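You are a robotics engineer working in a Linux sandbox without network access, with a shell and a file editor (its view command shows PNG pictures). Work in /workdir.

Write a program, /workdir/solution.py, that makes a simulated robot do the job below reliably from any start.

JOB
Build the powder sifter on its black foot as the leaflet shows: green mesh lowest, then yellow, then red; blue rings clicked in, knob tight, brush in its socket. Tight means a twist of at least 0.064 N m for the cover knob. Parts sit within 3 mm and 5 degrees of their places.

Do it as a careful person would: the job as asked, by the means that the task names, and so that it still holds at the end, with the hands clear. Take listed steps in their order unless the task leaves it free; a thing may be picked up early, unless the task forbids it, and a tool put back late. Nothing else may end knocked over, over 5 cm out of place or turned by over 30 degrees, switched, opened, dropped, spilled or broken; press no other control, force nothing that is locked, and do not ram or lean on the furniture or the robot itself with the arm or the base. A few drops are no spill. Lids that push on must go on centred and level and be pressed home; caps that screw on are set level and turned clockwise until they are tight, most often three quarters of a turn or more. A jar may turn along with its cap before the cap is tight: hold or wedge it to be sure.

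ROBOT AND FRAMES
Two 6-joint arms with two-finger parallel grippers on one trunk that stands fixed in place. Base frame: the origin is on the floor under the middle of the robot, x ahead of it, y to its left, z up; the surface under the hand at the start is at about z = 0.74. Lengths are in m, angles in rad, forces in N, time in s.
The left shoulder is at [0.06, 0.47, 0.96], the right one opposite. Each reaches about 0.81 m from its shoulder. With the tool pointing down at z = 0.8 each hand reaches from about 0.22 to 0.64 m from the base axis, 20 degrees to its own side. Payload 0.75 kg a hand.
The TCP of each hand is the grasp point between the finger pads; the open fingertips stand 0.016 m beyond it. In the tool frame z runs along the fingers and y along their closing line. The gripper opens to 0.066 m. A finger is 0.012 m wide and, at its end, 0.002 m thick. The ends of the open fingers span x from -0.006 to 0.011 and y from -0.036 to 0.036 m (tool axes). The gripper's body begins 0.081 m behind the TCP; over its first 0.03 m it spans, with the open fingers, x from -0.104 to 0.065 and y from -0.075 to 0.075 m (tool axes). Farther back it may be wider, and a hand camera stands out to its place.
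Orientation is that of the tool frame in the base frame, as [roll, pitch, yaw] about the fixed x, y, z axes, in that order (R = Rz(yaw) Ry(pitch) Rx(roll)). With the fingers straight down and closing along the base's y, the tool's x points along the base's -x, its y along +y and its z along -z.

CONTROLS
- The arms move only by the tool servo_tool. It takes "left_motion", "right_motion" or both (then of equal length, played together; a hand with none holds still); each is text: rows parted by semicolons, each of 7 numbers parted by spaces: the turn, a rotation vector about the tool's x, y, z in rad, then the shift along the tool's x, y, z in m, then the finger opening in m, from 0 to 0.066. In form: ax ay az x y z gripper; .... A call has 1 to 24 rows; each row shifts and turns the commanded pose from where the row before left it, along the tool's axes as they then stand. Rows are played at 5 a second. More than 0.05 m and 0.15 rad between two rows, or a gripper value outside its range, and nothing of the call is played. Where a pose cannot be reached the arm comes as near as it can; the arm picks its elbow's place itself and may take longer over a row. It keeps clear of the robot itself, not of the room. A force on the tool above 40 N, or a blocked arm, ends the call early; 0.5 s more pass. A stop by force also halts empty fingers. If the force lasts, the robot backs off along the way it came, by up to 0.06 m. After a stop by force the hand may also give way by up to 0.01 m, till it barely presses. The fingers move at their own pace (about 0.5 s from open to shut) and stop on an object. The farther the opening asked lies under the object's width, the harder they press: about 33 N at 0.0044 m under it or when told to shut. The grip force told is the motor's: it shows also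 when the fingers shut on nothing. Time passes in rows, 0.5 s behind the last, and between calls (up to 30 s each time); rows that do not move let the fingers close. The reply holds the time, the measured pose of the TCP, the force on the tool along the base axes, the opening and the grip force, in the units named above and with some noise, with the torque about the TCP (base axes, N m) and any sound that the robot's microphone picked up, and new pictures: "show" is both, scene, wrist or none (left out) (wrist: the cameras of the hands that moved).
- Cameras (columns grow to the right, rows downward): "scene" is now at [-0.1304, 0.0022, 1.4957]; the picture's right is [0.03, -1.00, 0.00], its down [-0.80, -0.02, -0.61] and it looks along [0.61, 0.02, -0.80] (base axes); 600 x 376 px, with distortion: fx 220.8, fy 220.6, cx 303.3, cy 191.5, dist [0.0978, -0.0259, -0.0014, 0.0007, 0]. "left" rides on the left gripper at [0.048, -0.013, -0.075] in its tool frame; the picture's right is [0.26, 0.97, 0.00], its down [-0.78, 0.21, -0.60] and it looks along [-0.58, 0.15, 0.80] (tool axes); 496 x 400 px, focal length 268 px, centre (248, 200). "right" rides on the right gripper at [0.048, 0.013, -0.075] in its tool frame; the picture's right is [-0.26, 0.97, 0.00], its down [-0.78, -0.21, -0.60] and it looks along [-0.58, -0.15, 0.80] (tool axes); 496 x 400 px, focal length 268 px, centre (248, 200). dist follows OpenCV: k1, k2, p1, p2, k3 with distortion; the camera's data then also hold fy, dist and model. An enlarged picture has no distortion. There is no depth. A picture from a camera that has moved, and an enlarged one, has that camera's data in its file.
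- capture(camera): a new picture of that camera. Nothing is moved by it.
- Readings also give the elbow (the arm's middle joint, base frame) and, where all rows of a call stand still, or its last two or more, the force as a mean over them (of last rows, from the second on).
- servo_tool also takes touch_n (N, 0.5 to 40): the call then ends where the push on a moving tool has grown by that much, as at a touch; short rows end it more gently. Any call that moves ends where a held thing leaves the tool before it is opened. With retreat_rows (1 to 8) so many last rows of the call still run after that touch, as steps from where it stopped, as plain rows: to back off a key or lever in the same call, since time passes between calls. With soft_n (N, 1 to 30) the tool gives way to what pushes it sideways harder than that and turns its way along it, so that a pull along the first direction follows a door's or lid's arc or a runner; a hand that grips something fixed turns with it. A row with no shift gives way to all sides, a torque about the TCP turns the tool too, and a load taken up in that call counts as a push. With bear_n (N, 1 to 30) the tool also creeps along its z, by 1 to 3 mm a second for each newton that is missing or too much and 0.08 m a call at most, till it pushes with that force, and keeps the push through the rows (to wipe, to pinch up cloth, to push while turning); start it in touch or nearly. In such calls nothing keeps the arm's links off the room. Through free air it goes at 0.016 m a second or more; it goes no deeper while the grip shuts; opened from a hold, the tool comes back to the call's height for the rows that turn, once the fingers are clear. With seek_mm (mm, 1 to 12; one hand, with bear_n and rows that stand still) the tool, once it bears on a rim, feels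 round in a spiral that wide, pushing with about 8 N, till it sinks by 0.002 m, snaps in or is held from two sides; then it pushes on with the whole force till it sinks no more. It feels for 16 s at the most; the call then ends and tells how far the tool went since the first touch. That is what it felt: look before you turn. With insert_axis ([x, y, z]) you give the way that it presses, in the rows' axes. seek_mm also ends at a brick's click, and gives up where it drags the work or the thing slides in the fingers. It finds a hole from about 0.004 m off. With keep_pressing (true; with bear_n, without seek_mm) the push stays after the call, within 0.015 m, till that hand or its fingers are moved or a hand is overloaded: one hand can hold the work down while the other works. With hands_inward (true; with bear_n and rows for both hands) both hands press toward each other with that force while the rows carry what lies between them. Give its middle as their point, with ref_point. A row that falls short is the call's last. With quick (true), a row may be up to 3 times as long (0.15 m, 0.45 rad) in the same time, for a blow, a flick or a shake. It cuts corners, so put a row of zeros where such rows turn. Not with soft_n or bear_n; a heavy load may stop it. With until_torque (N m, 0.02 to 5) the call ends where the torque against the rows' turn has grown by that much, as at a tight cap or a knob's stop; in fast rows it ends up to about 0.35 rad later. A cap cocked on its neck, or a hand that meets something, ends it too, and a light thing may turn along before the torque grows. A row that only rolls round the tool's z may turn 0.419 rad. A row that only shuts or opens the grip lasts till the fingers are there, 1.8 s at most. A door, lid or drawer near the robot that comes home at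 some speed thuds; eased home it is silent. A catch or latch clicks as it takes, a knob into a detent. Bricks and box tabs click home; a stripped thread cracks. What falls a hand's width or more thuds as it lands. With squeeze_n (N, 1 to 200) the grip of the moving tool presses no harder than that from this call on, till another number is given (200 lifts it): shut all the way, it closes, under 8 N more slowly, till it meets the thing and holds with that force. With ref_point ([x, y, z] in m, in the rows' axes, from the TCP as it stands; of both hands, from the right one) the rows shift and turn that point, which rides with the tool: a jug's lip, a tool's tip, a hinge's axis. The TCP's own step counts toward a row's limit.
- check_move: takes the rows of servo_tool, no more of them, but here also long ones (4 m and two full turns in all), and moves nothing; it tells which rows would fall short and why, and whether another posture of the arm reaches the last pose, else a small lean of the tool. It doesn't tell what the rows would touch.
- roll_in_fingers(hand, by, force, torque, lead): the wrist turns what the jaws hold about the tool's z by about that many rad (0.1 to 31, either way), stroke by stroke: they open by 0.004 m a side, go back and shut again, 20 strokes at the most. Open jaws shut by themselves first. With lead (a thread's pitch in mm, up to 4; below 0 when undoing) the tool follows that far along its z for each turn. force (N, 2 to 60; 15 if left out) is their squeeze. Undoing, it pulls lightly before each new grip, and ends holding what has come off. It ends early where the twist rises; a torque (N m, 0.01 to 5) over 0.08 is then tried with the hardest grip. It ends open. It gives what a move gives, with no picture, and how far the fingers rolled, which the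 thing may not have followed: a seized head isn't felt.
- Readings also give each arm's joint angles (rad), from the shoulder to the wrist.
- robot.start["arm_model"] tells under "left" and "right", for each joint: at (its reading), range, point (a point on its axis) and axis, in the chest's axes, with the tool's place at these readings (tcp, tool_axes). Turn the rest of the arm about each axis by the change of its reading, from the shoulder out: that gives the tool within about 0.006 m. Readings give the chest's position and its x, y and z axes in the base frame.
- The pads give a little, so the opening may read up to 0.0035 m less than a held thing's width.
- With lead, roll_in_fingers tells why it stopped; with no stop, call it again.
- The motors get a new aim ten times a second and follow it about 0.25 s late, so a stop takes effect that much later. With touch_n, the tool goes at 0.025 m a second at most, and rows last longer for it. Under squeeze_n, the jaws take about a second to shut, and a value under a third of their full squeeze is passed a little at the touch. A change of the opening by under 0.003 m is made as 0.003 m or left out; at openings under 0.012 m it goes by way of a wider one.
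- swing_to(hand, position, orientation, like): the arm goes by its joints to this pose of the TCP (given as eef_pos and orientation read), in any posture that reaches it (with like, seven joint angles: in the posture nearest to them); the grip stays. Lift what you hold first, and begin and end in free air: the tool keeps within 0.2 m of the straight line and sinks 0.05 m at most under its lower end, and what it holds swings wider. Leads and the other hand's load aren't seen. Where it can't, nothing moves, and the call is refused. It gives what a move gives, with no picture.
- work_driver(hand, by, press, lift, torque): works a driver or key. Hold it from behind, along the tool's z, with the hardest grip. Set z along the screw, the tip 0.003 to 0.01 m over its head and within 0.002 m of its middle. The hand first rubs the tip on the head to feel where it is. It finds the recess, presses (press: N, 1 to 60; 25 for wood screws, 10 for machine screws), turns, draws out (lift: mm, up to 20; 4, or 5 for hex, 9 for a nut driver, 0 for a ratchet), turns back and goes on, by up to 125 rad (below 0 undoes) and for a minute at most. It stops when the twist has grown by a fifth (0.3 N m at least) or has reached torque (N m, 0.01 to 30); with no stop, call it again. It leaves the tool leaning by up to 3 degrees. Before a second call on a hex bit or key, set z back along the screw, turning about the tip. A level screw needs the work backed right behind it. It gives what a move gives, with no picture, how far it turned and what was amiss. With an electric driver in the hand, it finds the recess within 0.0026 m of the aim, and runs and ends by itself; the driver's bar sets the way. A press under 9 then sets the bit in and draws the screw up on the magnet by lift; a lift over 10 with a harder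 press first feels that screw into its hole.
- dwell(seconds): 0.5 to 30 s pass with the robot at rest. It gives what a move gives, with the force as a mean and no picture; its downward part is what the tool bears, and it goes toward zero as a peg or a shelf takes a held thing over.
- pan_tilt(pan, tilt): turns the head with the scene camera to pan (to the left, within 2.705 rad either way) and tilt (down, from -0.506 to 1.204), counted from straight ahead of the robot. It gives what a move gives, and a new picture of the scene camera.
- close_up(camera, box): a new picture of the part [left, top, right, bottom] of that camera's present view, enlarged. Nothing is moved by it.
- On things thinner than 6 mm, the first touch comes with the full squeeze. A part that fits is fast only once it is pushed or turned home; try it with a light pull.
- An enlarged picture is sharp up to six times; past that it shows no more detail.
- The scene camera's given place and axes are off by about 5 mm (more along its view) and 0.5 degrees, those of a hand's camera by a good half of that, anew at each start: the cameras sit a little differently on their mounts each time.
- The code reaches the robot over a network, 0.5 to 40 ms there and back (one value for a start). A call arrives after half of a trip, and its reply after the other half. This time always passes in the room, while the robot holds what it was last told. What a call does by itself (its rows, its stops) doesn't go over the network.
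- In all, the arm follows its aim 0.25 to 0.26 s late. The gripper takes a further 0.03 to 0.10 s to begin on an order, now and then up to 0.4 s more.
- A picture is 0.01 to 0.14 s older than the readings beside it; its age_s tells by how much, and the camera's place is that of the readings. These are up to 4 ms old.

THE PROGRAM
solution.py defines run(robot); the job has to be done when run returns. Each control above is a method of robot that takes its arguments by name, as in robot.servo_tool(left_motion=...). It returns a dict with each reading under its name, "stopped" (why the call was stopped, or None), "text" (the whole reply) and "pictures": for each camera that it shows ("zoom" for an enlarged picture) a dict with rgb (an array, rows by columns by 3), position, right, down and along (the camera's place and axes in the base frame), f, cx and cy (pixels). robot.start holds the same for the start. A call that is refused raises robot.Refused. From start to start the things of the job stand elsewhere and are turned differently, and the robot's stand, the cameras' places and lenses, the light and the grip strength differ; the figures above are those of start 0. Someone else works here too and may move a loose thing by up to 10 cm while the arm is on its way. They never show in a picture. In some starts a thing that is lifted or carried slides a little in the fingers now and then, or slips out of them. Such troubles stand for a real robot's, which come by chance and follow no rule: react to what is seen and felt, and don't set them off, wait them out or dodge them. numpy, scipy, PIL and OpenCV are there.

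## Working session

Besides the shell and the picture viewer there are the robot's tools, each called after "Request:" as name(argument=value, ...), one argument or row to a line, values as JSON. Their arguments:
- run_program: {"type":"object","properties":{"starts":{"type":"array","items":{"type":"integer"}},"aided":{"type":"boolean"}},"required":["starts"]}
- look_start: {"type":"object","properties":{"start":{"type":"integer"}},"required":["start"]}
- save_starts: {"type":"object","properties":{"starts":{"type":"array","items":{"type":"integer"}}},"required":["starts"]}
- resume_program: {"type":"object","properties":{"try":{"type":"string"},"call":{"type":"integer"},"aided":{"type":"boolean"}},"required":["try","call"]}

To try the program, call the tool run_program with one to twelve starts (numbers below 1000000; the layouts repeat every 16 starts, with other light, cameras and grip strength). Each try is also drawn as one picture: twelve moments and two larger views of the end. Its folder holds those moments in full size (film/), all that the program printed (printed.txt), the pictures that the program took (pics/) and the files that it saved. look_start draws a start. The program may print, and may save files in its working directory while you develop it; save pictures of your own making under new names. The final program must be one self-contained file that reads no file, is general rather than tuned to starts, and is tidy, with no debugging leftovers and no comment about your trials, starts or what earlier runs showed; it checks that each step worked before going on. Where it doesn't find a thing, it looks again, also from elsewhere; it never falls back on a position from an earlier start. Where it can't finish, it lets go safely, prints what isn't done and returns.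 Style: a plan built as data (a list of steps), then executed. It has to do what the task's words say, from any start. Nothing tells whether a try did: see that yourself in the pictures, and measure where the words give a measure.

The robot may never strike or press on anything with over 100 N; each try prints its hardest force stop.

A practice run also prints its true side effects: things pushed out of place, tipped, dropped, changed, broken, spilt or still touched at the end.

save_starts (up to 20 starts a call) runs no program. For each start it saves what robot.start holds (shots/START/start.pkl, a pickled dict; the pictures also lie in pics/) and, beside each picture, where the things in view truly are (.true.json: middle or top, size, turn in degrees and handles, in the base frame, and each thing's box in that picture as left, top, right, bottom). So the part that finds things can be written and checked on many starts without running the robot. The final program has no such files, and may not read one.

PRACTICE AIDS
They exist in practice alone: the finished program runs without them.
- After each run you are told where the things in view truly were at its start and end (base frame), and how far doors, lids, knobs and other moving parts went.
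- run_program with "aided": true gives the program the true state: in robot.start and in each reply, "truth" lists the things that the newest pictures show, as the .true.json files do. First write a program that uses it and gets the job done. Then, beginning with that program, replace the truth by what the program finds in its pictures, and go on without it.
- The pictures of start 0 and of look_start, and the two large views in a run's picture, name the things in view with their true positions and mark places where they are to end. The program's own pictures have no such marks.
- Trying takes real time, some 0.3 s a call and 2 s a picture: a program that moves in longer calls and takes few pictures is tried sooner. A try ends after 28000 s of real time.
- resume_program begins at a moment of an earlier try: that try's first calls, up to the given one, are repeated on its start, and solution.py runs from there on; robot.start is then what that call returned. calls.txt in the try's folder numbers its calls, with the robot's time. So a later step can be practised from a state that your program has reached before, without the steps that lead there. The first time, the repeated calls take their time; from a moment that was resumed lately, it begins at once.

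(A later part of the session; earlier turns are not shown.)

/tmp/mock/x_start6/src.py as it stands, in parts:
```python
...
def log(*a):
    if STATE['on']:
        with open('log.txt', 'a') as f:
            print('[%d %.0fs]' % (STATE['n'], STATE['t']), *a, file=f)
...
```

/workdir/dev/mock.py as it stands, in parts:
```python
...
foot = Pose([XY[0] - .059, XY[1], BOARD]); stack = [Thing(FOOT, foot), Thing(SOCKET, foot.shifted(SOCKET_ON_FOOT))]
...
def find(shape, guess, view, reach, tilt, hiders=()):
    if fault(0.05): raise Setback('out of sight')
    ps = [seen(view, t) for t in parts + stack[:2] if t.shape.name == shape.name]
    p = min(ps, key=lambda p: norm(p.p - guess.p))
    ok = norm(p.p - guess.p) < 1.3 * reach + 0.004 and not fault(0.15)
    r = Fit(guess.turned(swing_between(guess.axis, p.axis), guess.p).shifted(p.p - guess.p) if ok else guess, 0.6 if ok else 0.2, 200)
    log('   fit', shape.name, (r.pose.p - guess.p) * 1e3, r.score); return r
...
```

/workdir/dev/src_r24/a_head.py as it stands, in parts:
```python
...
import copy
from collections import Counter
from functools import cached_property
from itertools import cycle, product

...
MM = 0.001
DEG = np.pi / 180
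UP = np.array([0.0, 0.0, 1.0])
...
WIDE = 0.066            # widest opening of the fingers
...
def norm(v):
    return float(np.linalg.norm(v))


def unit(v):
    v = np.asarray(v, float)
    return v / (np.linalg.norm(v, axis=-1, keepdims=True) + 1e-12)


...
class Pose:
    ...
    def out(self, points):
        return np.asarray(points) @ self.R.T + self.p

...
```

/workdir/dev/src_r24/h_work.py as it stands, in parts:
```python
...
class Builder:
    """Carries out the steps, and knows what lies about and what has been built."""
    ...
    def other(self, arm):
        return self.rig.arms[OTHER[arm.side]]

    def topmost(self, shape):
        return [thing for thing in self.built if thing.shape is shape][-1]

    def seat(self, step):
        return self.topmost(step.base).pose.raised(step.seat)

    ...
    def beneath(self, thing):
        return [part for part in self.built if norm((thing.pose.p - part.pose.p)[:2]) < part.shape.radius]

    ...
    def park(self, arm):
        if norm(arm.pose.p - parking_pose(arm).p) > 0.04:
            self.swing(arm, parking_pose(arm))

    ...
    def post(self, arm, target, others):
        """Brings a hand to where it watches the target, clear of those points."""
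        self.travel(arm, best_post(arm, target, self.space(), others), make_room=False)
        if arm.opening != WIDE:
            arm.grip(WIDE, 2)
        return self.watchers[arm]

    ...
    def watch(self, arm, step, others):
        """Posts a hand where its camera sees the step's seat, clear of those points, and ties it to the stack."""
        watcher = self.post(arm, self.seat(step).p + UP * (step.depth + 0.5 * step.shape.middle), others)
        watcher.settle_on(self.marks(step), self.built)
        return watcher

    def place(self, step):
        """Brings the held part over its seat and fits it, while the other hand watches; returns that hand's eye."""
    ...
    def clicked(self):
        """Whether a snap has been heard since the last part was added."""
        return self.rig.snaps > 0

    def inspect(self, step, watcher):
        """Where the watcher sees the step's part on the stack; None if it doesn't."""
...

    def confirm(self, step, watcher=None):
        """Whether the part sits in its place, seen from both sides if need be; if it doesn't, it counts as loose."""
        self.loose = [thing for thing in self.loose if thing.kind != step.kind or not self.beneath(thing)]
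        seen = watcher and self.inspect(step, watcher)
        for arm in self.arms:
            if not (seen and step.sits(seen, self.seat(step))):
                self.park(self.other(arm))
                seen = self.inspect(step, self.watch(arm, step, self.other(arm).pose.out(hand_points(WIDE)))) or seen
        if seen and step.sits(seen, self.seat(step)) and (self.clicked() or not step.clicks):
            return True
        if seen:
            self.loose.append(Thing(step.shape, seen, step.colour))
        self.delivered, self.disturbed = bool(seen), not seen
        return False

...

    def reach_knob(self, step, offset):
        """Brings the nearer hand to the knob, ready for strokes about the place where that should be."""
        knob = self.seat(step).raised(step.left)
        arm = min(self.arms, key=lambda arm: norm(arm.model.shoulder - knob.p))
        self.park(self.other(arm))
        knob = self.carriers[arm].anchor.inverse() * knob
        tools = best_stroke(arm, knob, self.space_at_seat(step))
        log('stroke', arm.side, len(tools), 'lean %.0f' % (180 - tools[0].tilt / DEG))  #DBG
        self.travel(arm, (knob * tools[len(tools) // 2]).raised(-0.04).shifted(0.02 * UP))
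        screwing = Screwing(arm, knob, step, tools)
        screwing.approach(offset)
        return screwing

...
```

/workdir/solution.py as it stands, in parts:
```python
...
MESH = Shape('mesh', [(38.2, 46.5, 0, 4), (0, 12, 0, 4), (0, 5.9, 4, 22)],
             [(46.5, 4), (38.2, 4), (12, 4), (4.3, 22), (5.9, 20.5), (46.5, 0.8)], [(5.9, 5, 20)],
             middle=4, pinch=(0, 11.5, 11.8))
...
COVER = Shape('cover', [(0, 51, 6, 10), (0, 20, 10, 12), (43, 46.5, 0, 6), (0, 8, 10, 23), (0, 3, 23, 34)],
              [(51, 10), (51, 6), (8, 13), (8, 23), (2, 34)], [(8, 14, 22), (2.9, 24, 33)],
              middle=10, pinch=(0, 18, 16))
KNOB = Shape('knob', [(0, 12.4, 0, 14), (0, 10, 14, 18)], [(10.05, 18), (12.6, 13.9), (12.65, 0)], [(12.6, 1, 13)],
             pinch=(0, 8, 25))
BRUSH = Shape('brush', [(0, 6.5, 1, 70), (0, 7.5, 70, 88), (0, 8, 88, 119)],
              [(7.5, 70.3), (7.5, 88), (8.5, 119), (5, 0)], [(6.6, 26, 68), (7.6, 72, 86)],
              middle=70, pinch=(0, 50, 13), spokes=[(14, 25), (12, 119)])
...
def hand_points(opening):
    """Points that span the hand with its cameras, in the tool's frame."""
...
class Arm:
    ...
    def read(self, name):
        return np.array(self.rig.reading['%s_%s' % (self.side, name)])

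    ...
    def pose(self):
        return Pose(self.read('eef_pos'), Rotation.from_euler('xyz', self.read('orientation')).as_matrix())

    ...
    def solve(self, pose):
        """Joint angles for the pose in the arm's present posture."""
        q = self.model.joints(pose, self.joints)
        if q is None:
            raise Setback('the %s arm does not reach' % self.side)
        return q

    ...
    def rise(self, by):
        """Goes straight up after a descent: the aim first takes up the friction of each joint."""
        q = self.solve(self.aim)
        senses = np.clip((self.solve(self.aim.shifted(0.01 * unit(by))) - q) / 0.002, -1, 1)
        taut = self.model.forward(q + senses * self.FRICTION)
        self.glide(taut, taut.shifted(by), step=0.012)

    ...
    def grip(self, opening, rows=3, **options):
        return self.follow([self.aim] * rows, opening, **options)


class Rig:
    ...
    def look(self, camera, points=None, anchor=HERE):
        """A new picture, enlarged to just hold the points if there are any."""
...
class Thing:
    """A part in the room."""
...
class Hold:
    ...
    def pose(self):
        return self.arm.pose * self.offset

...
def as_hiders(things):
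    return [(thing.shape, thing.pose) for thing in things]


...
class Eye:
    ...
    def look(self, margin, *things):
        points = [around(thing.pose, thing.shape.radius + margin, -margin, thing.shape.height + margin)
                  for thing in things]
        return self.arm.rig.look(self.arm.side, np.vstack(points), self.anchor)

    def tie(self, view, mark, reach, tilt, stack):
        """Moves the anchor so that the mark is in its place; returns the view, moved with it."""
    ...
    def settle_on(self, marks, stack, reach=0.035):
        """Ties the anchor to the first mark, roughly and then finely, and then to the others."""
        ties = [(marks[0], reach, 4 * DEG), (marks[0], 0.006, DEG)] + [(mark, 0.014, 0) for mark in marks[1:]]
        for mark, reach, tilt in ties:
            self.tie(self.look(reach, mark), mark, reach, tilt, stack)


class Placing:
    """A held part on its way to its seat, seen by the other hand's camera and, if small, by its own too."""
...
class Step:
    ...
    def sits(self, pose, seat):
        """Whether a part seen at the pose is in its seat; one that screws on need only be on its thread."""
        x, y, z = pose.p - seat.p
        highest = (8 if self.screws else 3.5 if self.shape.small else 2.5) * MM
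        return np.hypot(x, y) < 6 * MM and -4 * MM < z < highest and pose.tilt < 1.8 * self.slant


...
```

```bash
cd /workdir/dev; cat mock.py; cat src/e_room.py | sed -n 1,260p
```

```text
"""Kinematic stand-in for the robot with faked vision, to exercise the logic: mock.py START SEED FAULT_RATE [experiment.py]"""
import sys, os, json, pickle, time
sys.path.insert(0, '/workdir/dev')
import build as _b
start, seed, rate = int(sys.argv[1]), int(sys.argv[2]), float(sys.argv[3])
src = _b.text('lib', *sys.argv[4:5])
os.makedirs(f'/tmp/mock/x_start{start}', exist_ok=True); os.chdir(f'/tmp/mock/x_start{start}'); open('log.txt', 'w'); open('src.py', 'w').write(src)
exec(compile(src, 'src.py', 'exec'))
exec(open('/workdir/dev/truthy.py').read())
rng = np.random.default_rng(seed)
def fault(k=1.0): return rng.random() < rate * k
record_view = lambda *a: None
S0 = pickle.load(open(f'/workdir/shots/{start % 16}/start.pkl', 'rb'))
parts = truth_things(json.load(open(f'/workdir/shots/{start % 16}/pics/000_scene.true.json'))['things'])
XY = {0: (.55, -.11), 5: (.6, -.11), 11: (.6, -.11), 6: (.55, -.01), 8: (.65, -.01), 9: (.6, -.06), 12: (.6, -.06), 10: (.6, .04), 14: (.6, .04)}.get(start % 16, (.6, -.01))
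foot = Pose([XY[0] - .059, XY[1], BOARD]); stack = [Thing(FOOT, foot), Thing(SOCKET, foot.shifted(SOCKET_ON_FOOT))]
SEATS = {PAN: {FOOT: 14.4}, FRAME: {PAN: 29, RING: 12.3, FRAME: 30}, MESH: {FRAME: 25}, RING: {FRAME: 29.7}, SWEEPER: {MESH: 4}, COVER: {RING: 13.3, PAN: 30, FRAME: 31}, KNOB: {COVER: 29}, BRUSH: {SOCKET: -2.5}}
def note(*a): log('      WORLD', *a)
class Robot:
    class Refused(Exception): pass
    def __init__(s):
        s.start = S0; s.t = 0; s.snap = False; s.presses = 0
        s.k = {h: Kinematics(S0['arm_model'][h], np.array(S0['chest position'])) for h in OTHER}
        s.q = {h: np.delete(S0[h + '_joint angles'], 2) for h in OTHER}
        s.aim = {h: s.k[h].forward(s.q[h]) for h in OTHER}; s.pose = dict(s.aim); s.width = {h: WIDE for h in OTHER}; s.held = {h: None for h in OTHER}
        s.bias = {h: Pose(rng.normal(size=3) * 0.004) for h in OTHER}
        s.mount = {h: s.pose[h].inverse() * View(S0['pictures'][h]).pose for h in OTHER}
    def true(s, h): return s.bias[h] * s.pose[h]
    def set(s, h, aim):
        s.aim[h] = aim; q = s.k[h].joints(aim, s.q[h])
        if q is None: note('unreachable row'); return
        a = Arm.__new__(Arm); a.model = s.k[h]; s.q[h] = q + a.sag(q); before = s.pose[h]; s.pose[h] = s.k[h].forward(s.q[h])
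        if s.held[h]:
            t, off = s.held[h]
            if t.shape is KNOB and t in stack and s.squeeze < 100:
                t.pose = Pose(t.pose.p + UP * rotvec(s.pose[h].R @ before.R.T)[2] / 6.28 * 0.001); cover = [x for x in stack if x.shape is COVER][0]; t.pose.p[2] = max(t.pose.p[2], cover.pose.p[2] + 0.023)
            else: t.pose = s.true(h) * off
    squeeze = 200
    def release(s, h):
        t, _ = s.held[h]; s.held[h] = None
        if t in stack: return
        for b in stack[::-1]:
            if b.shape in SEATS[t.shape]:
                seat = b.pose.raised(SEATS[t.shape][b.shape] * MM); d = t.pose.p - seat.p
                if norm(d[:2]) < 0.003 and d[2] < 0.02:
                    t.pose = seat; stack.append(t)
                    if fault(1.5) and t.shape is not RING: t.pose = Pose.standing(seat.p + [0.002, 0, 0.009], [0.09, 0, 1]); note('askew', t.shape.name)
                    note('seated', t.shape.name, d * 1e3); return
                break
        p = t.pose.p * [1, 1, 0] + UP * BOARD
        if norm(p - foot.p) < 0.12: p = foot.p + unit(p - foot.p + [-0.01, 0, 0]) * 0.13
        t.pose = Pose(p); note('on board', t.shape.name, p)
    def fingers(s, h, w):
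        if s.held[h]:
            if w > s.held[h][0].shape.thickness: s.release(h); s.width[h] = w
            return
        if w < 0.002 < s.width[h]:
            for t in sorted(parts, key=lambda t: abs(t.pose.into(s.true(h).out(TIP))[2] - t.shape.pinch_height) - (t.shape is KNOB and s.squeeze < 100)):
                l = t.pose.into(s.true(h).out(TIP))
                if abs(np.hypot(*l[:2]) - t.shape.pinch_radius) < 0.012 and abs(l[2] - t.shape.pinch_height) < 0.016:
                    if t in stack and s.squeeze > 100:
                        if t.shape is RING and s.presses == 0: break
                        stack.remove(t)
                    s.held[h] = (t, s.true(h).inverse() * t.pose); s.width[h] = t.shape.thickness - 0.0005; return
        s.width[h] = w
    def reply(s, stopped=None, pictures=None):
        r = dict(stopped=stopped, t=s.t, text='heard: snap' if s.snap else '', pictures=pictures or {}); s.snap = False
        for h in OTHER:
            r.update({h + '_eef_pos': s.pose[h].p, h + '_orientation': Rotation.from_matrix(s.pose[h].R).as_euler('xyz'), h + '_width': s.width[h], h + '_joint angles': np.insert(s.q[h], 2, 0),
                      h + '_wrist_force': [0, 0, 0], h + '_ft_torque': [0, 0, 0], h + '_grip_force': 0})
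        return r
    def chance(s, h):
        if s.held[h] and s.held[h][0] not in stack and fault(0.3): note('slip'); s.release(h); s.width[h] = 0.0
    def swing_to(s, hand, position, orientation, like):
        if fault(0.3): raise s.Refused('no way')
        s.t += 2.5; s.q[hand] = np.delete(like, 2); s.set(hand, Pose(position, Rotation.from_euler('xyz', orientation).as_matrix())); s.chance(hand)
        if not s.held[hand] and fault(0.2):
            t = min((t for t in parts if t not in stack), key=lambda t: norm(t.pose.p - s.pose[hand].p), default=None)
            if t and not any(x and x[0] is t for x in s.held.values()) and t.shape is not BRUSH:
                p = t.pose.p + heading(rng.random() * 7) * 0.08
                if all(norm((p - o.pose.p)[:2]) > 0.11 for o in parts + stack if o is not t): t.pose = Pose(p); note('moved', t.shape.name)
        return s.reply()
    def servo_tool(s, left_motion=None, right_motion=None, squeeze_n=None, touch_n=None, **k):
        s.squeeze = squeeze_n or s.squeeze; stop = None
        for h, m in (('left', left_motion), ('right', right_motion)):
            if not m: continue
            rows = np.array([r.split() for r in m.split(';')], float)
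            if len(rows) > 24 or np.linalg.norm(rows[:, :3], axis=1).max() > 0.15 or np.linalg.norm(rows[:, 3:6], axis=1).max() > 0.05: note('BAD ROWS', rows); raise s.Refused('rows')
            for r in rows:
                s.t += 0.2; s.fingers(h, r[6]); s.set(h, s.aim[h] * Pose(r[3:6], turn(r[:3])))
                if fault(0.01) or (touch_n and s.held[h] and s.held[h][0].pose.p[2] < BOARD): stop = 'force'; s.aim[h] = s.pose[h]; note('stop'); break
        if left_motion and right_motion:
            s.presses += 1
            if s.presses >= 3 and not fault(3) and len(rows) == 4: s.snap, s.presses = True, -1
        s.t += 0.5
        return s.reply(stop)
    def picture(s, camera):
        p = dict(S0['pictures'][camera]); p['true'] = s.true(camera) * s.mount[camera] if camera in OTHER else View(p).pose; return p
    def capture(s, camera): return s.reply(pictures={camera: s.picture(camera)})
    def close_up(s, camera, box): return s.reply(pictures={'zoom': s.picture(camera)})
    def pan_tilt(s, pan, tilt): return s.capture('scene')
    def dwell(s, seconds): s.t += seconds; return s.reply()
_init = View.__init__
def _new(self, picture): _init(self, picture); self.true = picture.get('true')
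View.__init__ = _new
Rig.panorama = lambda self: self.look('scene')
Rig.measure_mount = lambda self, arm: None
def seen(view, t):
    p = view.pose * view.true.inverse() * t.pose
    return Pose.standing(p.p + rng.normal(size=3) * 0.00015, p.axis + rng.normal(size=3) * 0.002)
def find(shape, guess, view, reach, tilt, hiders=()):
    if fault(0.05): raise Setback('out of sight')
    ps = [seen(view, t) for t in parts + stack[:2] if t.shape.name == shape.name]
    p = min(ps, key=lambda p: norm(p.p - guess.p))
    ok = norm(p.p - guess.p) < 1.3 * reach + 0.004 and not fault(0.15)
    r = Fit(guess.turned(swing_between(guess.axis, p.axis), guess.p).shifted(p.p - guess.p) if ok else guess, 0.6 if ok else 0.2, 200)
    log('   fit', shape.name, (r.pose.p - guess.p) * 1e3, r.score); return r
def fit(shape, guess, view, shift, tilt, hiders=()): return find(shape, guess, view, 2 * np.max(shift), tilt)
def search(view, kinds, known):
    kinds, out = list(kinds), []
    for t in parts + stack[:1]:
        if t.kind in kinds and (t not in stack or t.shape is FOOT) and not fault(1) and not any(k.kind == t.kind and norm(k.pose.p - t.pose.p) < 0.04 for k in known):
            kinds.remove(t.kind); out.append(Thing(t.shape, seen(view, t), t.kind[1]))
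    return out
robot = Robot(); t0 = time.time()
run(Spy(robot))
print('start', start, 'seed', seed, 'sim %.0f s real %.0f s' % (robot.t, time.time() - t0), 'stack', len(stack) - 2, 'setbacks', open('log.txt').read().count('SETBACK'), 'bad rows', open('log.txt').read().count('BAD ROWS'))


# -------------------------------------------------------------------- room

class Thing:
    """A part in the room."""

    def __init__(self, shape, pose, colour=None):
        self.shape, self.pose, self.kind = shape, pose, (shape, colour)

    @property
    def middle(self):
        return self.pose.raised(self.shape.middle).p

    def cylinders(self):
        """Upright cylinders (x, y, radius, top) that hold it."""
        radius, top = self.shape.bulk.T
        ends = self.pose.out(top[:, None] * UP)
        rows = np.column_stack([ends[:, :2], radius, ends[:, 2] + radius * np.sin(self.pose.tilt)])
        if self.pose.tilt > 30 * DEG:
            rows = np.vstack([rows, [*self.pose.p[:2], radius.max(), self.pose.p[2] + radius.max()]])
        return rows


class Space:
    """The free space over the board between some things, with the leaflet behind."""

    def __init__(self, things, feet):
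        self.cylinders = np.vstack([[0, 0, 0, 0]] + [thing.cylinders() for thing in things])
        self.foot = feet[0].pose.p if feet else np.array([2.0, 0, 0])

    def gaps(self, points):
        """How far each point is from the nearest thing."""
        x, y, radius, top = self.cylinders.T
        beside = np.hypot(points[:, :1] - x, points[:, 1:2] - y) - radius
        above = points[:, 2:] - top
        gaps = np.where((beside > 0) & (above > 0), np.hypot(beside, above), np.maximum(beside, above))
        behind, aside, _ = (points - self.foot).T
        return np.minimum(gaps.min(1), np.maximum(LEAFLET[0] - behind, abs(aside) - LEAFLET[1]))

    def clearance(self, pose, body, resting=None):
        """The least room left round a hand's body, allowing for errors that grow with the way from its tip.

        The fingers may come as low as they need next to a resting part that they are to take.
        """
        points = pose.out(body)
        heights = points[:, 2] - BOARD
        if resting is not None:
            local = resting.into(points)
            near = np.hypot(local[:, 0], local[:, 1]) < 0.07
            heights = np.where(near, np.minimum(local[:, 2], points[:, 2] - TABLE) + 0.012, heights)
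        return float((np.minimum(self.gaps(points), heights) - 0.05 * np.linalg.norm(body - TIP, axis=1)).min())


def distance_between(first, second):
    return float(cdist(first, second).min())


def strain(arm, pose):
    """How ill the pose suits the arm's joints: 0 if well, endless if not at all."""
    q = arm.model.joints(pose)
    if q is None:
        return np.inf
    margins = np.array([(arm.model.stretch(pose) - 0.012) / 0.025, (1.2 - q[1]) / 0.15, (2.85 - q[2]) / 0.3,
                        (1.45 - abs(q[3])) / 0.2, (abs(q[4]) - 0.17) / 0.3, (2.8 - abs(q[5])) / 0.4])
    return np.inf if margins.min() < 0 else float(3 * (np.maximum(1 - margins, 0) ** 2).sum())


def strain_along(arm, pose, rise):
    """As strain, for the way from the pose straight up by rise, on which the wrist must not turn over."""
    high = pose.shifted(rise * UP)
    worst = max(strain(arm, pose), strain(arm, high))
    return worst if worst < np.inf and wrist_travel(arm, pose, arm.model.joints(high)) < 1 else np.inf


def wrist_travel(arm, pose, joints):
    """How far the wrist's joints have to turn from those angles to the pose."""
    return norm((arm.model.joints(pose) - joints)[3:])


def crowding(clearance, least=0.002, ample=0.02):
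    return np.inf if clearance < least else 4 * max((ample - clearance) / (ample - least), 0) ** 2


def viewing_pose(arm, target, azimuth, lean, distance):
    """The tool's pose that shows the target at that distance, midway in front of the fingertips."""
    R = tool_axes(azimuth, lean)
    sight = unit([-np.tan(OFF_AXIS), -arm.mount.p[1] / 0.1, 1])
    return Pose(target - R @ (arm.mount.p + distance * sight), R)


def parking_pose(arm):
    """Where a hand is out of the way of the other, and of the scene camera."""
    return Pose([0.36, arm.model.shoulder[1], 1.12], tool_axes(0, 30 * DEG))


def lookouts(arm, foot):
    """Poses from which a hand's camera sees its half of the board, from several sides."""
    side = np.sign(arm.model.shoulder[1])
    for x, y, swerve in ((0.03, 0.38, 0), (-0.1, 0.33, -40), (0.03, 0.12, 0), (-0.12, 0.08, 0), (-0.05, 0.52, 0)):
        target = foot + (x, side * y, 0)
        pose = viewing_pose(arm, target, azimuth_of(target - arm.model.shoulder) + side * swerve * DEG, 22 * DEG, 0.36)
        if strain(arm, pose) < np.inf:
            yield pose


def waiting_pose(hover):
    """Where a hand waits with its part, beside the stack and out of the other's sight line."""
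    pose = hover.shifted(-0.12 * unit(hover.R[:, 2] * [1, 1, 0] + hover.R[:, 0] * [-0.3, -0.3, 0]))
    return pose.shifted(UP * max(0.01, 0.87 - pose.p[2]))


# ---------------------------------------------------------------- planning

AZIMUTHS = np.arange(-100, 101, 10) * DEG       # of the tool's lean, from the line out of the shoulder
LEANS = np.array([0, 12, 22, 30, 36, 41, 46]) * DEG
OFF_AXIS = 18 * DEG                             # of a hand camera's sight line, from the tool's axis
HOVER = 0.035                                   # over first touch, till the part has been seen there


def headings(arm, point):
    return azimuth_of(point - arm.model.shoulder) + AZIMUTHS


def poses_along(arm, stops):
    """The tool's poses as the arm swings through the stops (pose, joint angles near those wanted)."""
    joints = [arm.joints] + [arm.model.joints(*stop) for stop in stops]
    return [arm.model.forward(q) for a, b in zip(joints, joints[1:])
            for q in np.linspace(a, b, int(abs(b - a).max() / 0.08) + 3)]


def route(arm, aim, body, space):
    """The stops of the lowest way to the aim that keeps the hand's body clear."""
    def over(pose, q, height):
        inward = unit((arm.model.shoulder - pose.p) * [1, 1, 0])
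        highs = [pose.shifted(UP * (height - pose.p[2]) + pull * inward) for pull in np.arange(0, 0.12, 0.02)]
        return [(high, q) for high in highs if pose.p[2] < height - 0.02 and arm.model.joints(high, q) is not None][:1]

    end = arm.model.joints(aim)
    if end is None:
        raise Setback('out of reach')
    detours = [[]]
    for height in (0.88, 0.94, 1.0, 1.07):
        first, last = over(arm.pose, arm.joints, height), over(aim, end, height)
        detours += [first, last, first + last]
    wanted = min([0.025] + [space.clearance(pose, body) - 0.004 for pose in (arm.pose, aim)])
    options = []
    for detour in sorted(detours, key=len):
        stops = detour + [(aim, end)]
        options.append((min(space.clearance(pose, body) for pose in poses_along(arm, stops)), stops))
        if options[-1][0] >= wanted:
            break
    if max(o[0] for o in options) < wanted: log('   TIGHT route', arm.side, 'clear %.0f wanted %.0f' % (max(o[0] for o in options) * 1e3, wanted * 1e3))  #DBG
    return max(options, key=lambda option: option[0])[1]


def best_pick(arm, thing, lean, side, space, as_it_stands=False):
    """The cost and the grasp of the best way to take the thing; if asked, from the arm's present posture."""
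    body = hand_points(thing.shape.opening)
    options = [(np.inf, None)]
    for azimuth in headings(arm, thing.middle):
        grasp = Grasp(thing.shape, azimuth, lean, side)
        tool = thing.pose * grasp.tool
        cost = strain_along(arm, tool, 0.045)
        if cost < np.inf:
            cost += 1.2 * wrist_travel(arm, tool, arm.joints) if as_it_stands else 0
            options.append((cost + crowding(space.clearance(tool, body, thing.pose)), grasp))
    return min(options, key=lambda option: option[0])


def best_put(arm, shape, seat, rise, lean, side, space):
    """The cost and the grasp, turned about the part's axis, of the best way to lower it by rise on its seat.

    Some reach is kept in hand, as it may take that to set the part level.
    """
    body = hand_points(shape.opening)
    options = [(np.inf, None)]
    for azimuth, swerve in zip(headings(arm, seat.p), AZIMUTHS):
        grasp = Grasp(shape, azimuth, lean, side)
        tool = seat * grasp.tool
        cost = strain_along(arm, tool, rise)
        if cost < np.inf:
            cost += 3 * max((0.045 - arm.model.stretch(tool)) / 0.02, 0) ** 2 + 0.5 * abs(swerve)
            options.append((cost + crowding(space.clearance(tool, body, seat), 0.006), grasp))
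    return min(options, key=lambda option: option[0])


def best_view(arm, thing, tool, space):
    """The pose from which a hand looks at a thing before it takes it with the tool at that pose."""
    body = hand_points(WIDE)
    distance = 0.15 + thing.shape.radius + thing.shape.height / 3
    options = []
    for azimuth in headings(arm, thing.middle):
        for lean in np.arange(0, 55, 8) * DEG:
            pose = viewing_pose(arm, thing.middle, azimuth, lean, distance)
            cost = strain(arm, pose)
            if cost < np.inf:
                cost += 2 * norm(rotvec(tool.R.T @ pose.R)) + wrist_travel(arm, pose, arm.model.joints(tool))
                cost += 4 * max(lean - 25 * DEG, 0)
                options.append((cost + crowding(space.clearance(pose, body), 0.01, 0.03), pose))
    cost, pose = min(options, key=lambda option: option[0], default=(np.inf, None))
    if cost == np.inf:
        raise Setback('there is no place to look at the %s from' % thing.shape.name)
    return pose


def best_post(eye, target, space, others):
    """The best pose from which a hand can watch the target, given the points that the other hand will take up."""
    body = hand_points(WIDE)
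    options = []
    for azimuth, swerve in zip(headings(eye, target), AZIMUTHS):
        for lean, distance in np.array([(37, 0.25), (37, 0.29), (27, 0.27), (44, 0.28), (37, 0.33)]) * (DEG, 1):
            post = viewing_pose(eye, target, azimuth, lean, distance)
            if eye.model.joints(post) is None or eye.model.stretch(post) < 0.01:
                continue
            line = np.linspace(post.out(eye.mount.p), target, 12)[:8]
            cost = (crowding(space.clearance(post, body), 0.015, 0.04) + crowding(space.gaps(line).min(), 0.0, 0.03)
                    + crowding(distance_between(post.out(body), others), 0.06, 0.1)
                    + crowding(distance_between(line, others), 0.02, 0.06))
            options.append((cost + 0.7 * abs(swerve) + 20 * distance + 3 * abs(lean - 37 * DEG), post))
    cost, post = min(options, key=lambda option: option[0], default=(np.inf, None))
    if cost == np.inf:
        raise Setback('there is no place to watch from')
    return post


def best_press(arm, ring, holder, space):
    """The cost and the pose of the best way for shut fingertips to press on a ring, opposite the holding tool."""
    body, others = hand_points(0.0), holder.out(hand_points(RING.thickness))
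    inward = azimuth_of(holder.out(TIP) - ring.p)
    options = [(np.inf, None)]
    for swerve in np.arange(-50, 51, 10) * DEG:
        for lean in np.arange(30, 61, 6) * DEG:
            R = tool_axes(inward + swerve, lean)
            pose = Pose(ring.p + RING.height * UP - 48 * MM * heading(inward) - R @ HEEL, R)
            cost = strain_along(arm, pose, 0.03)
            if cost < np.inf:
                cost += crowding(space.clearance(pose, body), 0.005) + 1.5 * abs(swerve) + lean
                options.append((cost + crowding(distance_between(pose.out(body), others), 0.025, 0.08), pose))
    return min(options, key=lambda option: option[0])


def best_stroke(arm, knob, space):
    """The tool's poses, in the knob's frame, along the widest clockwise stroke about its axis."""
    body, radial = hand_points(KNOB.opening), azimuth_of(knob.p - arm.model.shoulder)

    def suits(tool):
        q = arm.model.joints(knob * tool)
        return (q is not None and abs(q[4]) > 0.4 and arm.model.stretch(knob * tool) > 0.02
                and space.clearance(knob * tool, body) > 0.006)

    options = []
    for lean in np.arange(30, 58, 3) * DEG:
        tools = [Grasp(KNOB, radial - swerve, lean, 0).tool.raised(5 * MM).shifted(-2 * MM * UP)
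                 for swerve in np.arange(-8, 9) * 7.5 * DEG]
        while len(tools) > 3 and not all(map(suits, tools)):
            tools = tools[1:-1]
        options.append((len(tools) - 5 * lean, tools))
    return max(options, key=lambda option: option[0])[1]
```

```bash
cd /workdir/runs; grep -H -e 'SETBACK' 01[7-9]_start*/log.txt 02[0-4]_start*/log.txt | sed 's/.*SETBACK //' | sort | uniq -c | sort -rn; echo; grep -H -e 'slipped' -e 'not seen in its place' -e 'does not sit' 01[7-9]_start*/log.txt 02[0-4]_start*/log.txt | grep SETBACK | cut -c1-150; echo; grep -H 'TEXT' 02[0-4]_start*/log.txt | sed 's/.*TEXT //' | sed 's/[0-9.]\+/N/g' | cut -c1-160 | sort | uniq -c | sort -rn | head -20
```

```text
     14 the knob is not seen on the cover
      9 the frame is not where it was
      8 the knob is not where it was
      7 the left arm does not reach
      4 the sweeper is not seen in the fingers
      4 the right arm was stopped on its way
      4 the mesh is not where it was
      4 the cover is not where it was
      4 swing_to was refused: it found no way there; nothing moved
      3 there is no room to set the pan down
      3 the ring did not click
      3 the left arm was stopped on its way
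      2 there is no way to press with both hands
      2 the ring is not where it was
      2 the ring catches on the frame
      2 the pan is not where it was
      2 the knob would not line up
      2 the cover catches on the ring
      2 servo_tool was refused: row 5 steps farther than a row can; nothing moved
      1 there is no way to take the cover
      1 the sweeper catches on the mesh
      1 the right arm was stopped at the knob
      1 the right arm does not reach
      1 the red mesh catches on the frame
      1 the foot is not seen in its place
      1 the brush would not line up

022_start300/log.txt:[1009 1207s] SETBACK the foot is not seen in its place

    144 servo_tool ['heard: snap']
     45 servo_tool ["stopped in row N (left hand): the force on the tool changed by as much as was asked; the commanded pose now lies on the row's line, as far along as
      3 swing_to ['stopped (right hand): the held thing left the tool; the commanded pose is now the measured one']
      3 servo_tool ["stopped in row N (right hand): the force on the tool changed by as much as was asked; the commanded pose now lies on the row's line, as far along a
      1 swing_to ['stopped (left hand): the held thing left the tool; the commanded pose is now the measured one']
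      1 servo_tool ['stopped in row N (right hand): the held thing left the tool; the commanded pose is now the measured one']
```

```bash
cd /workdir/runs; for f in $(grep -l 'left the tool' 01[5-9]_start*/log.txt 02[0-4]_start*/log.txt); do echo == $f; grep -v -e 'fit#' -e ' option ' $f | grep -B4 -A8 'left the tool' | cut -c1-170; done 2>/dev/null | head -130
```

```text
== 017_start0/log.txt
[804 879s]    TEXT servo_tool ["left hand out of reach, approached as far as the arm can: row 1 (row 1: the arm can't take that pose from this posture; short by 0.022 m a
[805 879s]    gap [ -0.2179 -16.3113 -23.0697] tilt [ 8.0895 -9.5289] [-0.1 -1.7  0.4] w 14.8
[805 879s] SETBACK the left arm does not reach
[813 885s]    gap [ 16.5628  -9.4091 -40.2678] tilt [ 20.9071 -24.4808] [-11.   15.1  -2.8] w 14.8
[814 888s]    TEXT servo_tool ["left hand out of reach, approached as far as the arm can: row 5 (row 5: the arm can't take that pose from this posture; short by 0.002 m a
[814 888s] SETBACK the left arm was stopped on its way
[814 888s] Traceback (most recent call last):
  File "solution.py", line 1680, in run
    try: main(Spy(robot))
         ~~~~^^^^^^^^^^^^
  File "solution.py", line 1713, in run
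    b.carry_out(step); break
    ~~~~~~~~~~~^^^^^^
== 019_start56/log.txt
[67 72s]    miss [-0.2883  0.5468  0.3437] q [ 0.489  0.817  1.367 -1.054  0.525  1.499]
[70 75s]    at grasp [-2.0462  0.933  -0.4703] [-3.1  2.2  5.4]
[71 76s]    width 0.0148
[74 79s] REFUSED swing_to it found no way there; nothing moved
[76 82s]    TEXT swing_to ['stopped (left hand): the held thing left the tool; the commanded pose is now the measured one']
[76 82s] SETBACK the left arm was stopped on its way
[88 89s] choice 1.308243794261914
[88 89s] plan left lean 46 [0.5345 0.1137 0.7569] True
[94 102s]    miss [-0.6519  1.4639 -4.4779] q [ 0.45   0.937  0.995  0.702  1.152 -1.504]
[97 105s]    at grasp [-1.3226  0.1012 -0.4796] [-8.4  4.1  4.6]
[98 106s]    width 0.0148
[107 115s]    gap [ -4.8857  -3.4812 -44.3568] tilt [-3.0099  0.325 ] [-12.2  10.    0.4] w 14.8
[109 119s]    gap [  0.1771   3.9249 -19.7048] tilt [-0.6791 -0.0131] [ 0.4 -0.7  1.8] w 14.8
== 021_start205/log.txt
[847 975s]    turned w 23.5 twist 0.326 [ 0.24 -0.13  0.34] [-4.3 -6.4 11.8] lag [-10.8553   0.3803  -6.2151] [0.6691 1.4686 0.3422]
[850 977s]    knob on cover [0.4262 1.052  0.1426] scores 0.56 0.48
[851 980s] STROKE 27 push 14 height 0.14 twist 0.326 drift [-0.5772  0.6467 -0.    ] trim [4.     3.8007 0.    ]
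[854 985s]    turned w 12.6 twist 0.197 [0.09 0.01 0.2 ] [-5.8 -8.1 11. ] lag [-15.9703   2.5345  -9.2436] [0.177 1.954 0.822]
[855 987s]    TEXT servo_tool ['stopped in row 1 (right hand): the held thing left the tool; the commanded pose is now the measured one']
[855 987s] SETBACK the right arm was stopped at the knob
[862 993s] SEATED knob [ 1.3103 -0.9847 -0.9396] [0.4127 0.1488] 0.46297676516143715
[866 995s]    OFFSET left [ 2.5307  0.7988 -7.1004] 0.5350133309712247 [0.362  0.1101 0.9682]
[872 1000s]    OFFSET right [ 4.4737  1.4862 -7.0896] 0.6131997217610375 [ 0.3772 -0.1217  0.9696]
[872 1000s] OFFSET [ 2.9453  0.4701 -0.    ]
[872 1000s] stroke right 13 lean 48
[875 1004s]    knob on cover [0.2874 0.0561 6.4859] scores 0.66 0.24
[875 1004s] SETBACK the knob is not seen on the cover
== 022_start299/log.txt
[65 73s]    miss [ 2.0907 -4.4413 -1.6117] q [ 1.058  0.801  1.145 -0.204  1.138  1.529]
[67 76s]    miss [-0.4164  1.2313  0.4279] q [ 1.056  0.799  1.154 -0.225  1.141  1.534]
[70 79s]    at grasp [ 1.4456 -0.0461  0.2492] [ 0.1 -0.7  3.1]
[71 81s]    width 0.0055
[73 84s]    TEXT swing_to ['stopped (right hand): the held thing left the tool; the commanded pose is now the measured one']
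[73 84s] SETBACK the right arm was stopped on its way
[84 88s] choice 0.5759586531581287
[84 88s] plan right lean 22 [ 0.4413 -0.1211  0.7589] True
[90 101s]    miss [ 0.7978 -1.5445  1.3503] q [ 0.963  0.569  1.676 -0.569  0.965  2.342]
[92 104s]    miss [ 1.5416  0.961  -0.5836] q [ 0.963  0.559  1.686 -0.574  0.969  2.351]
[94 107s]    miss [ 0.0353 -1.0001 -0.1123] q [ 0.96   0.562  1.681 -0.569  0.962  2.339]
[97 110s]    at grasp [0.713  0.3538 0.328 ] [-5.3 -6.4  3.6]
[98 112s]    width 0.0053
== 024_start498/log.txt
[575 673s]    miss [-3.8581 -0.767  -4.3946] q [ 0.75   0.764  1.459 -0.885  1.262  2.168]
[577 676s]    miss [-0.4388 -1.1372  1.2088] q [ 0.756  0.771  1.466 -0.883  1.258  2.161]
[580 679s]    at grasp [-1.8089  3.2381 -0.4467] [-5.7  5.6  4.9]
[581 680s]    width 0.0149
[583 682s]    TEXT swing_to ['stopped (left hand): the held thing left the tool; the commanded pose is now the measured one']
[583 682s] SETBACK the left arm was stopped on its way
[595 688s] choice 1.4103266773311725
[595 688s] plan left lean 41 [0.4899 0.2686 0.7512] True
[601 697s]    miss [-1.4553 -3.6304 -1.8464] q [ 0.161  0.56   1.822  0.986  0.831 -2.059]
[603 701s]    miss [ 0.2891 -0.0814  0.1763] q [ 0.169  0.565  1.822  0.991  0.829 -2.049]
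[606 703s]    at grasp [-3.7674  0.7063 -0.4744] [-6.1  2.1  4.4]
[607 705s]    width 0.0149
[616 715s]    gap [ -0.6354   3.972  -43.1782] tilt [0.5813 3.111 ] [-10.5  11.2  -4. ] w 14.9
== 024_start499/log.txt
[64 73s]    miss [ 2.4516  0.9476 -4.0581] q [ 1.232  0.97   0.899 -0.52   1.112  1.346]
[66 76s]    miss [0.5601 1.5596 3.537 ] q [ 1.232  1.002  0.862 -0.524  1.136  1.344]
[69 79s]    at grasp [ 0.6752 -0.2698  1.638 ] [1.  2.6 3.8]
[70 81s]    width 0.0059
[72 84s]    TEXT swing_to ['stopped (right hand): the held thing left the tool; the commanded pose is now the measured one']
[72 84s] SETBACK the right arm was stopped on its way
[83 88s] choice 0.9424777960769379
[83 88s] plan right lean 36 [0.3507 0.1024 0.7524] True
[89 102s]    miss [ 3.3243 -0.6114 -4.0676] q [ 1.257  1.004  0.874 -0.654  1.216  1.602]
[91 106s]    miss [ 1.0253  0.9995 -0.1998] q [ 1.253  1.019  0.855 -0.654  1.23   1.599]
[94 108s]    at grasp [-0.572  -1.4262 -1.0168] [ -5.3 -16.8   3.1]
[95 110s]    width 0.0066
[105 121s]    gap [ -2.6764   2.4915 -47.7013] tilt [-2.7713 -0.7011] [-11.8  -9.7  -0.4] w 6.6
== 024_start511/log.txt
[314 363s]    at grasp [0.3399 0.1421 1.085 ] [-9.1 -5.8  2.8]
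[315 364s]    width 0.0065
[316 366s]    TIGHT route right clear 20 wanted 20
[316 366s]    TIGHT route right clear 20 wanted 20
[317 367s]    TEXT swing_to ['stopped (right hand): the held thing left the tool; the commanded pose is now the measured one']
[317 367s] SETBACK the right arm was stopped on its way
[329 373s] choice 1.1126221703680699
[329 373s] plan right lean 36 [ 0.67   -0.4539  0.7523] True
[335 384s]    miss [-1.038  -0.2812 -4.1096] q [ 0.061  0.799  1.292 -0.408  0.73   0.99 ]
[338 387s]    at grasp [ 0.2865  0.9438 -0.737 ] [ 1.3 -0.9  3.4]
[339 388s]    width 0.008
[347 396s]    gap [ -4.602    2.2549 -41.0648] tilt [-1.9991  2.2455] [-11.5  -9.6  -1.9] w 8.0
[349 399s]    gap [ -0.4847  -1.9216 -20.5983] tilt [-0.6281 -0.2709] [ 0.7 -0.4  3.5] w 8.0
```

```bash
cd /workdir/dev; cp /workdir/solution.py /workdir/dev/final_r25.py; python - <<'E'
p='src/h_work.py'; s=open(p).read()
old=s[s.index("    def confirm(self, step, watcher=None):"):s.index("    def reach_knob(")]
new='''    def overlook(self, arm, stack):
        """Posts a hand where its camera sees all of the stack, and ties it to the foot."""
        self.park(self.other(arm))
        eye = self.post(arm, stack[0].pose.p + 0.07 * UP, self.other(arm).pose.out(hand_points(WIDE)))
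        eye.settle_on(stack[:1], stack)
        return eye

    def review(self, arm, step):
        """Posts a hand to inspect the step's part.  A wide one hides or mimics its mark, so the foot comes first."""
        if step.shape.radius <= MESH.radius:
            self.park(self.other(arm))
            return self.watch(arm, step, self.other(arm).pose.out(hand_points(WIDE)))
        stack, mark = self.built + [Thing(step.shape, self.seat(step))], self.topmost(step.base)
        eye = self.overlook(arm, stack)
        log('FOOT ONLY', self.inspect(step, eye) is not None)  #DBG
        with suppress(Setback):
            eye.tie(eye.look(0.008, mark), mark, 0.008, DEG, stack)
        return eye

    def confirm(self, step, watcher=None):
        """Whether the part sits in its place, seen from both sides if need be; if it doesn't, it counts as loose."""
        self.loose = [thing for thing in self.loose if thing.kind != step.kind or not self.beneath(thing)]
        seen = watcher and self.inspect(step, watcher)
        for arm in self.arms:
            if not (seen and step.sits(seen, self.seat(step))):
                seen = self.inspect(step, self.review(arm, step)) or seen
        if seen and step.sits(seen, self.seat(step)) and (self.clicked() or not step.clicks):
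            return True
        if seen:
            self.loose.append(Thing(step.shape, seen, step.colour))
        self.delivered, self.disturbed = bool(seen), not seen
        return False

    def stack_offset(self, place):
        """How far the knob stands off that place on the foot's axis, by the crossed sights of both hands."""
        top = Thing(KNOB, place)
        weights, pulls = np.zeros((3, 3)), np.zeros(3)
        for arm in self.arms:
            eye = self.overlook(arm, self.built)
            found = find(KNOB, place, eye.look(0.014, top), 0.009, 0.5 * DEG, as_hiders(self.built))
            log('   OFFSET', arm.side, (found.pose.p - top.pose.p) * 1e3, found.score, eye.place)  #DBG
            if found.score > 0.36 and norm(found.pose.p - place.p) < 0.012:
                sight = unit(top.pose.p - eye.place)
                weight = np.eye(3) - 0.98 * np.outer(sight, sight)
                weights, pulls = weights + weight, pulls + weight @ (found.pose.p - top.pose.p)
        log('OFFSET', np.linalg.solve(weights + 0.03 * np.eye(3), pulls) * 1e3)  #DBG
        return np.linalg.solve(weights + 0.03 * np.eye(3), pulls) * [1, 1, 0]

'''
open(p,'w').write(s.replace(old,new))
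p='src/a_head.py'; s=open(p).read()
open(p,'w').write(s.replace("from collections import Counter\n","from collections import Counter\nfrom contextlib import suppress\n"))
E
cat > x11.py <<'E'

import os
START = int(os.getcwd().split('start')[-1])
RNG = np.random.default_rng(START)
DROPS = {}
_see = Placing.see
def see(self):
    step = self.step
    if step not in DROPS:
        chance = 0.45 if step.shape.radius > 0.04 else 0.0 if step.shape is BRUSH else 0.12
        DROPS[step] = int(RNG.choice([0, 1, 1, 2, 2, 3])) if RNG.random() < chance else -1
    DROPS[step] -= 1
    if DROPS[step] == -1:
        log('INJECTED DROP', step.name, None if self.seen is None else (self.seen.p - self.seat.p) * 1e3)
        self.arm.grip(step.shape.thickness + 10 * MM)
        self.arm.rise(UP * 0.03)
        self.arm.grip(0.0)
    return _see(self)
Placing.see = see
_add = Builder.add
def add(self, step):
    _add(self, step)
    if step.shape is COVER:
        raise SystemExit
Builder.add = add
_run = run
def run(robot):
    try: _run(robot)
    except SystemExit: print('cover on')
E
python build.py dev x11.py; python mock.py 1 1 0.0 x11.py; python mock.py 2 1 0.05; grep -c INJECTED /tmp/mock/x_start1/log.txt
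```

```text
Stopped, as the ring was missed. Not done: ring, sweeper, frame, yellow mesh, ring, sweeper, frame, red mesh, ring, sweeper, cover, knob, brush.
start 1 seed 1 sim 321 s real 8 s stack 4 setbacks 9 bad rows 0
The sifter is built.
start 2 seed 1 sim 1173 s real 10 s stack 16 setbacks 4 bad rows 0
2
```

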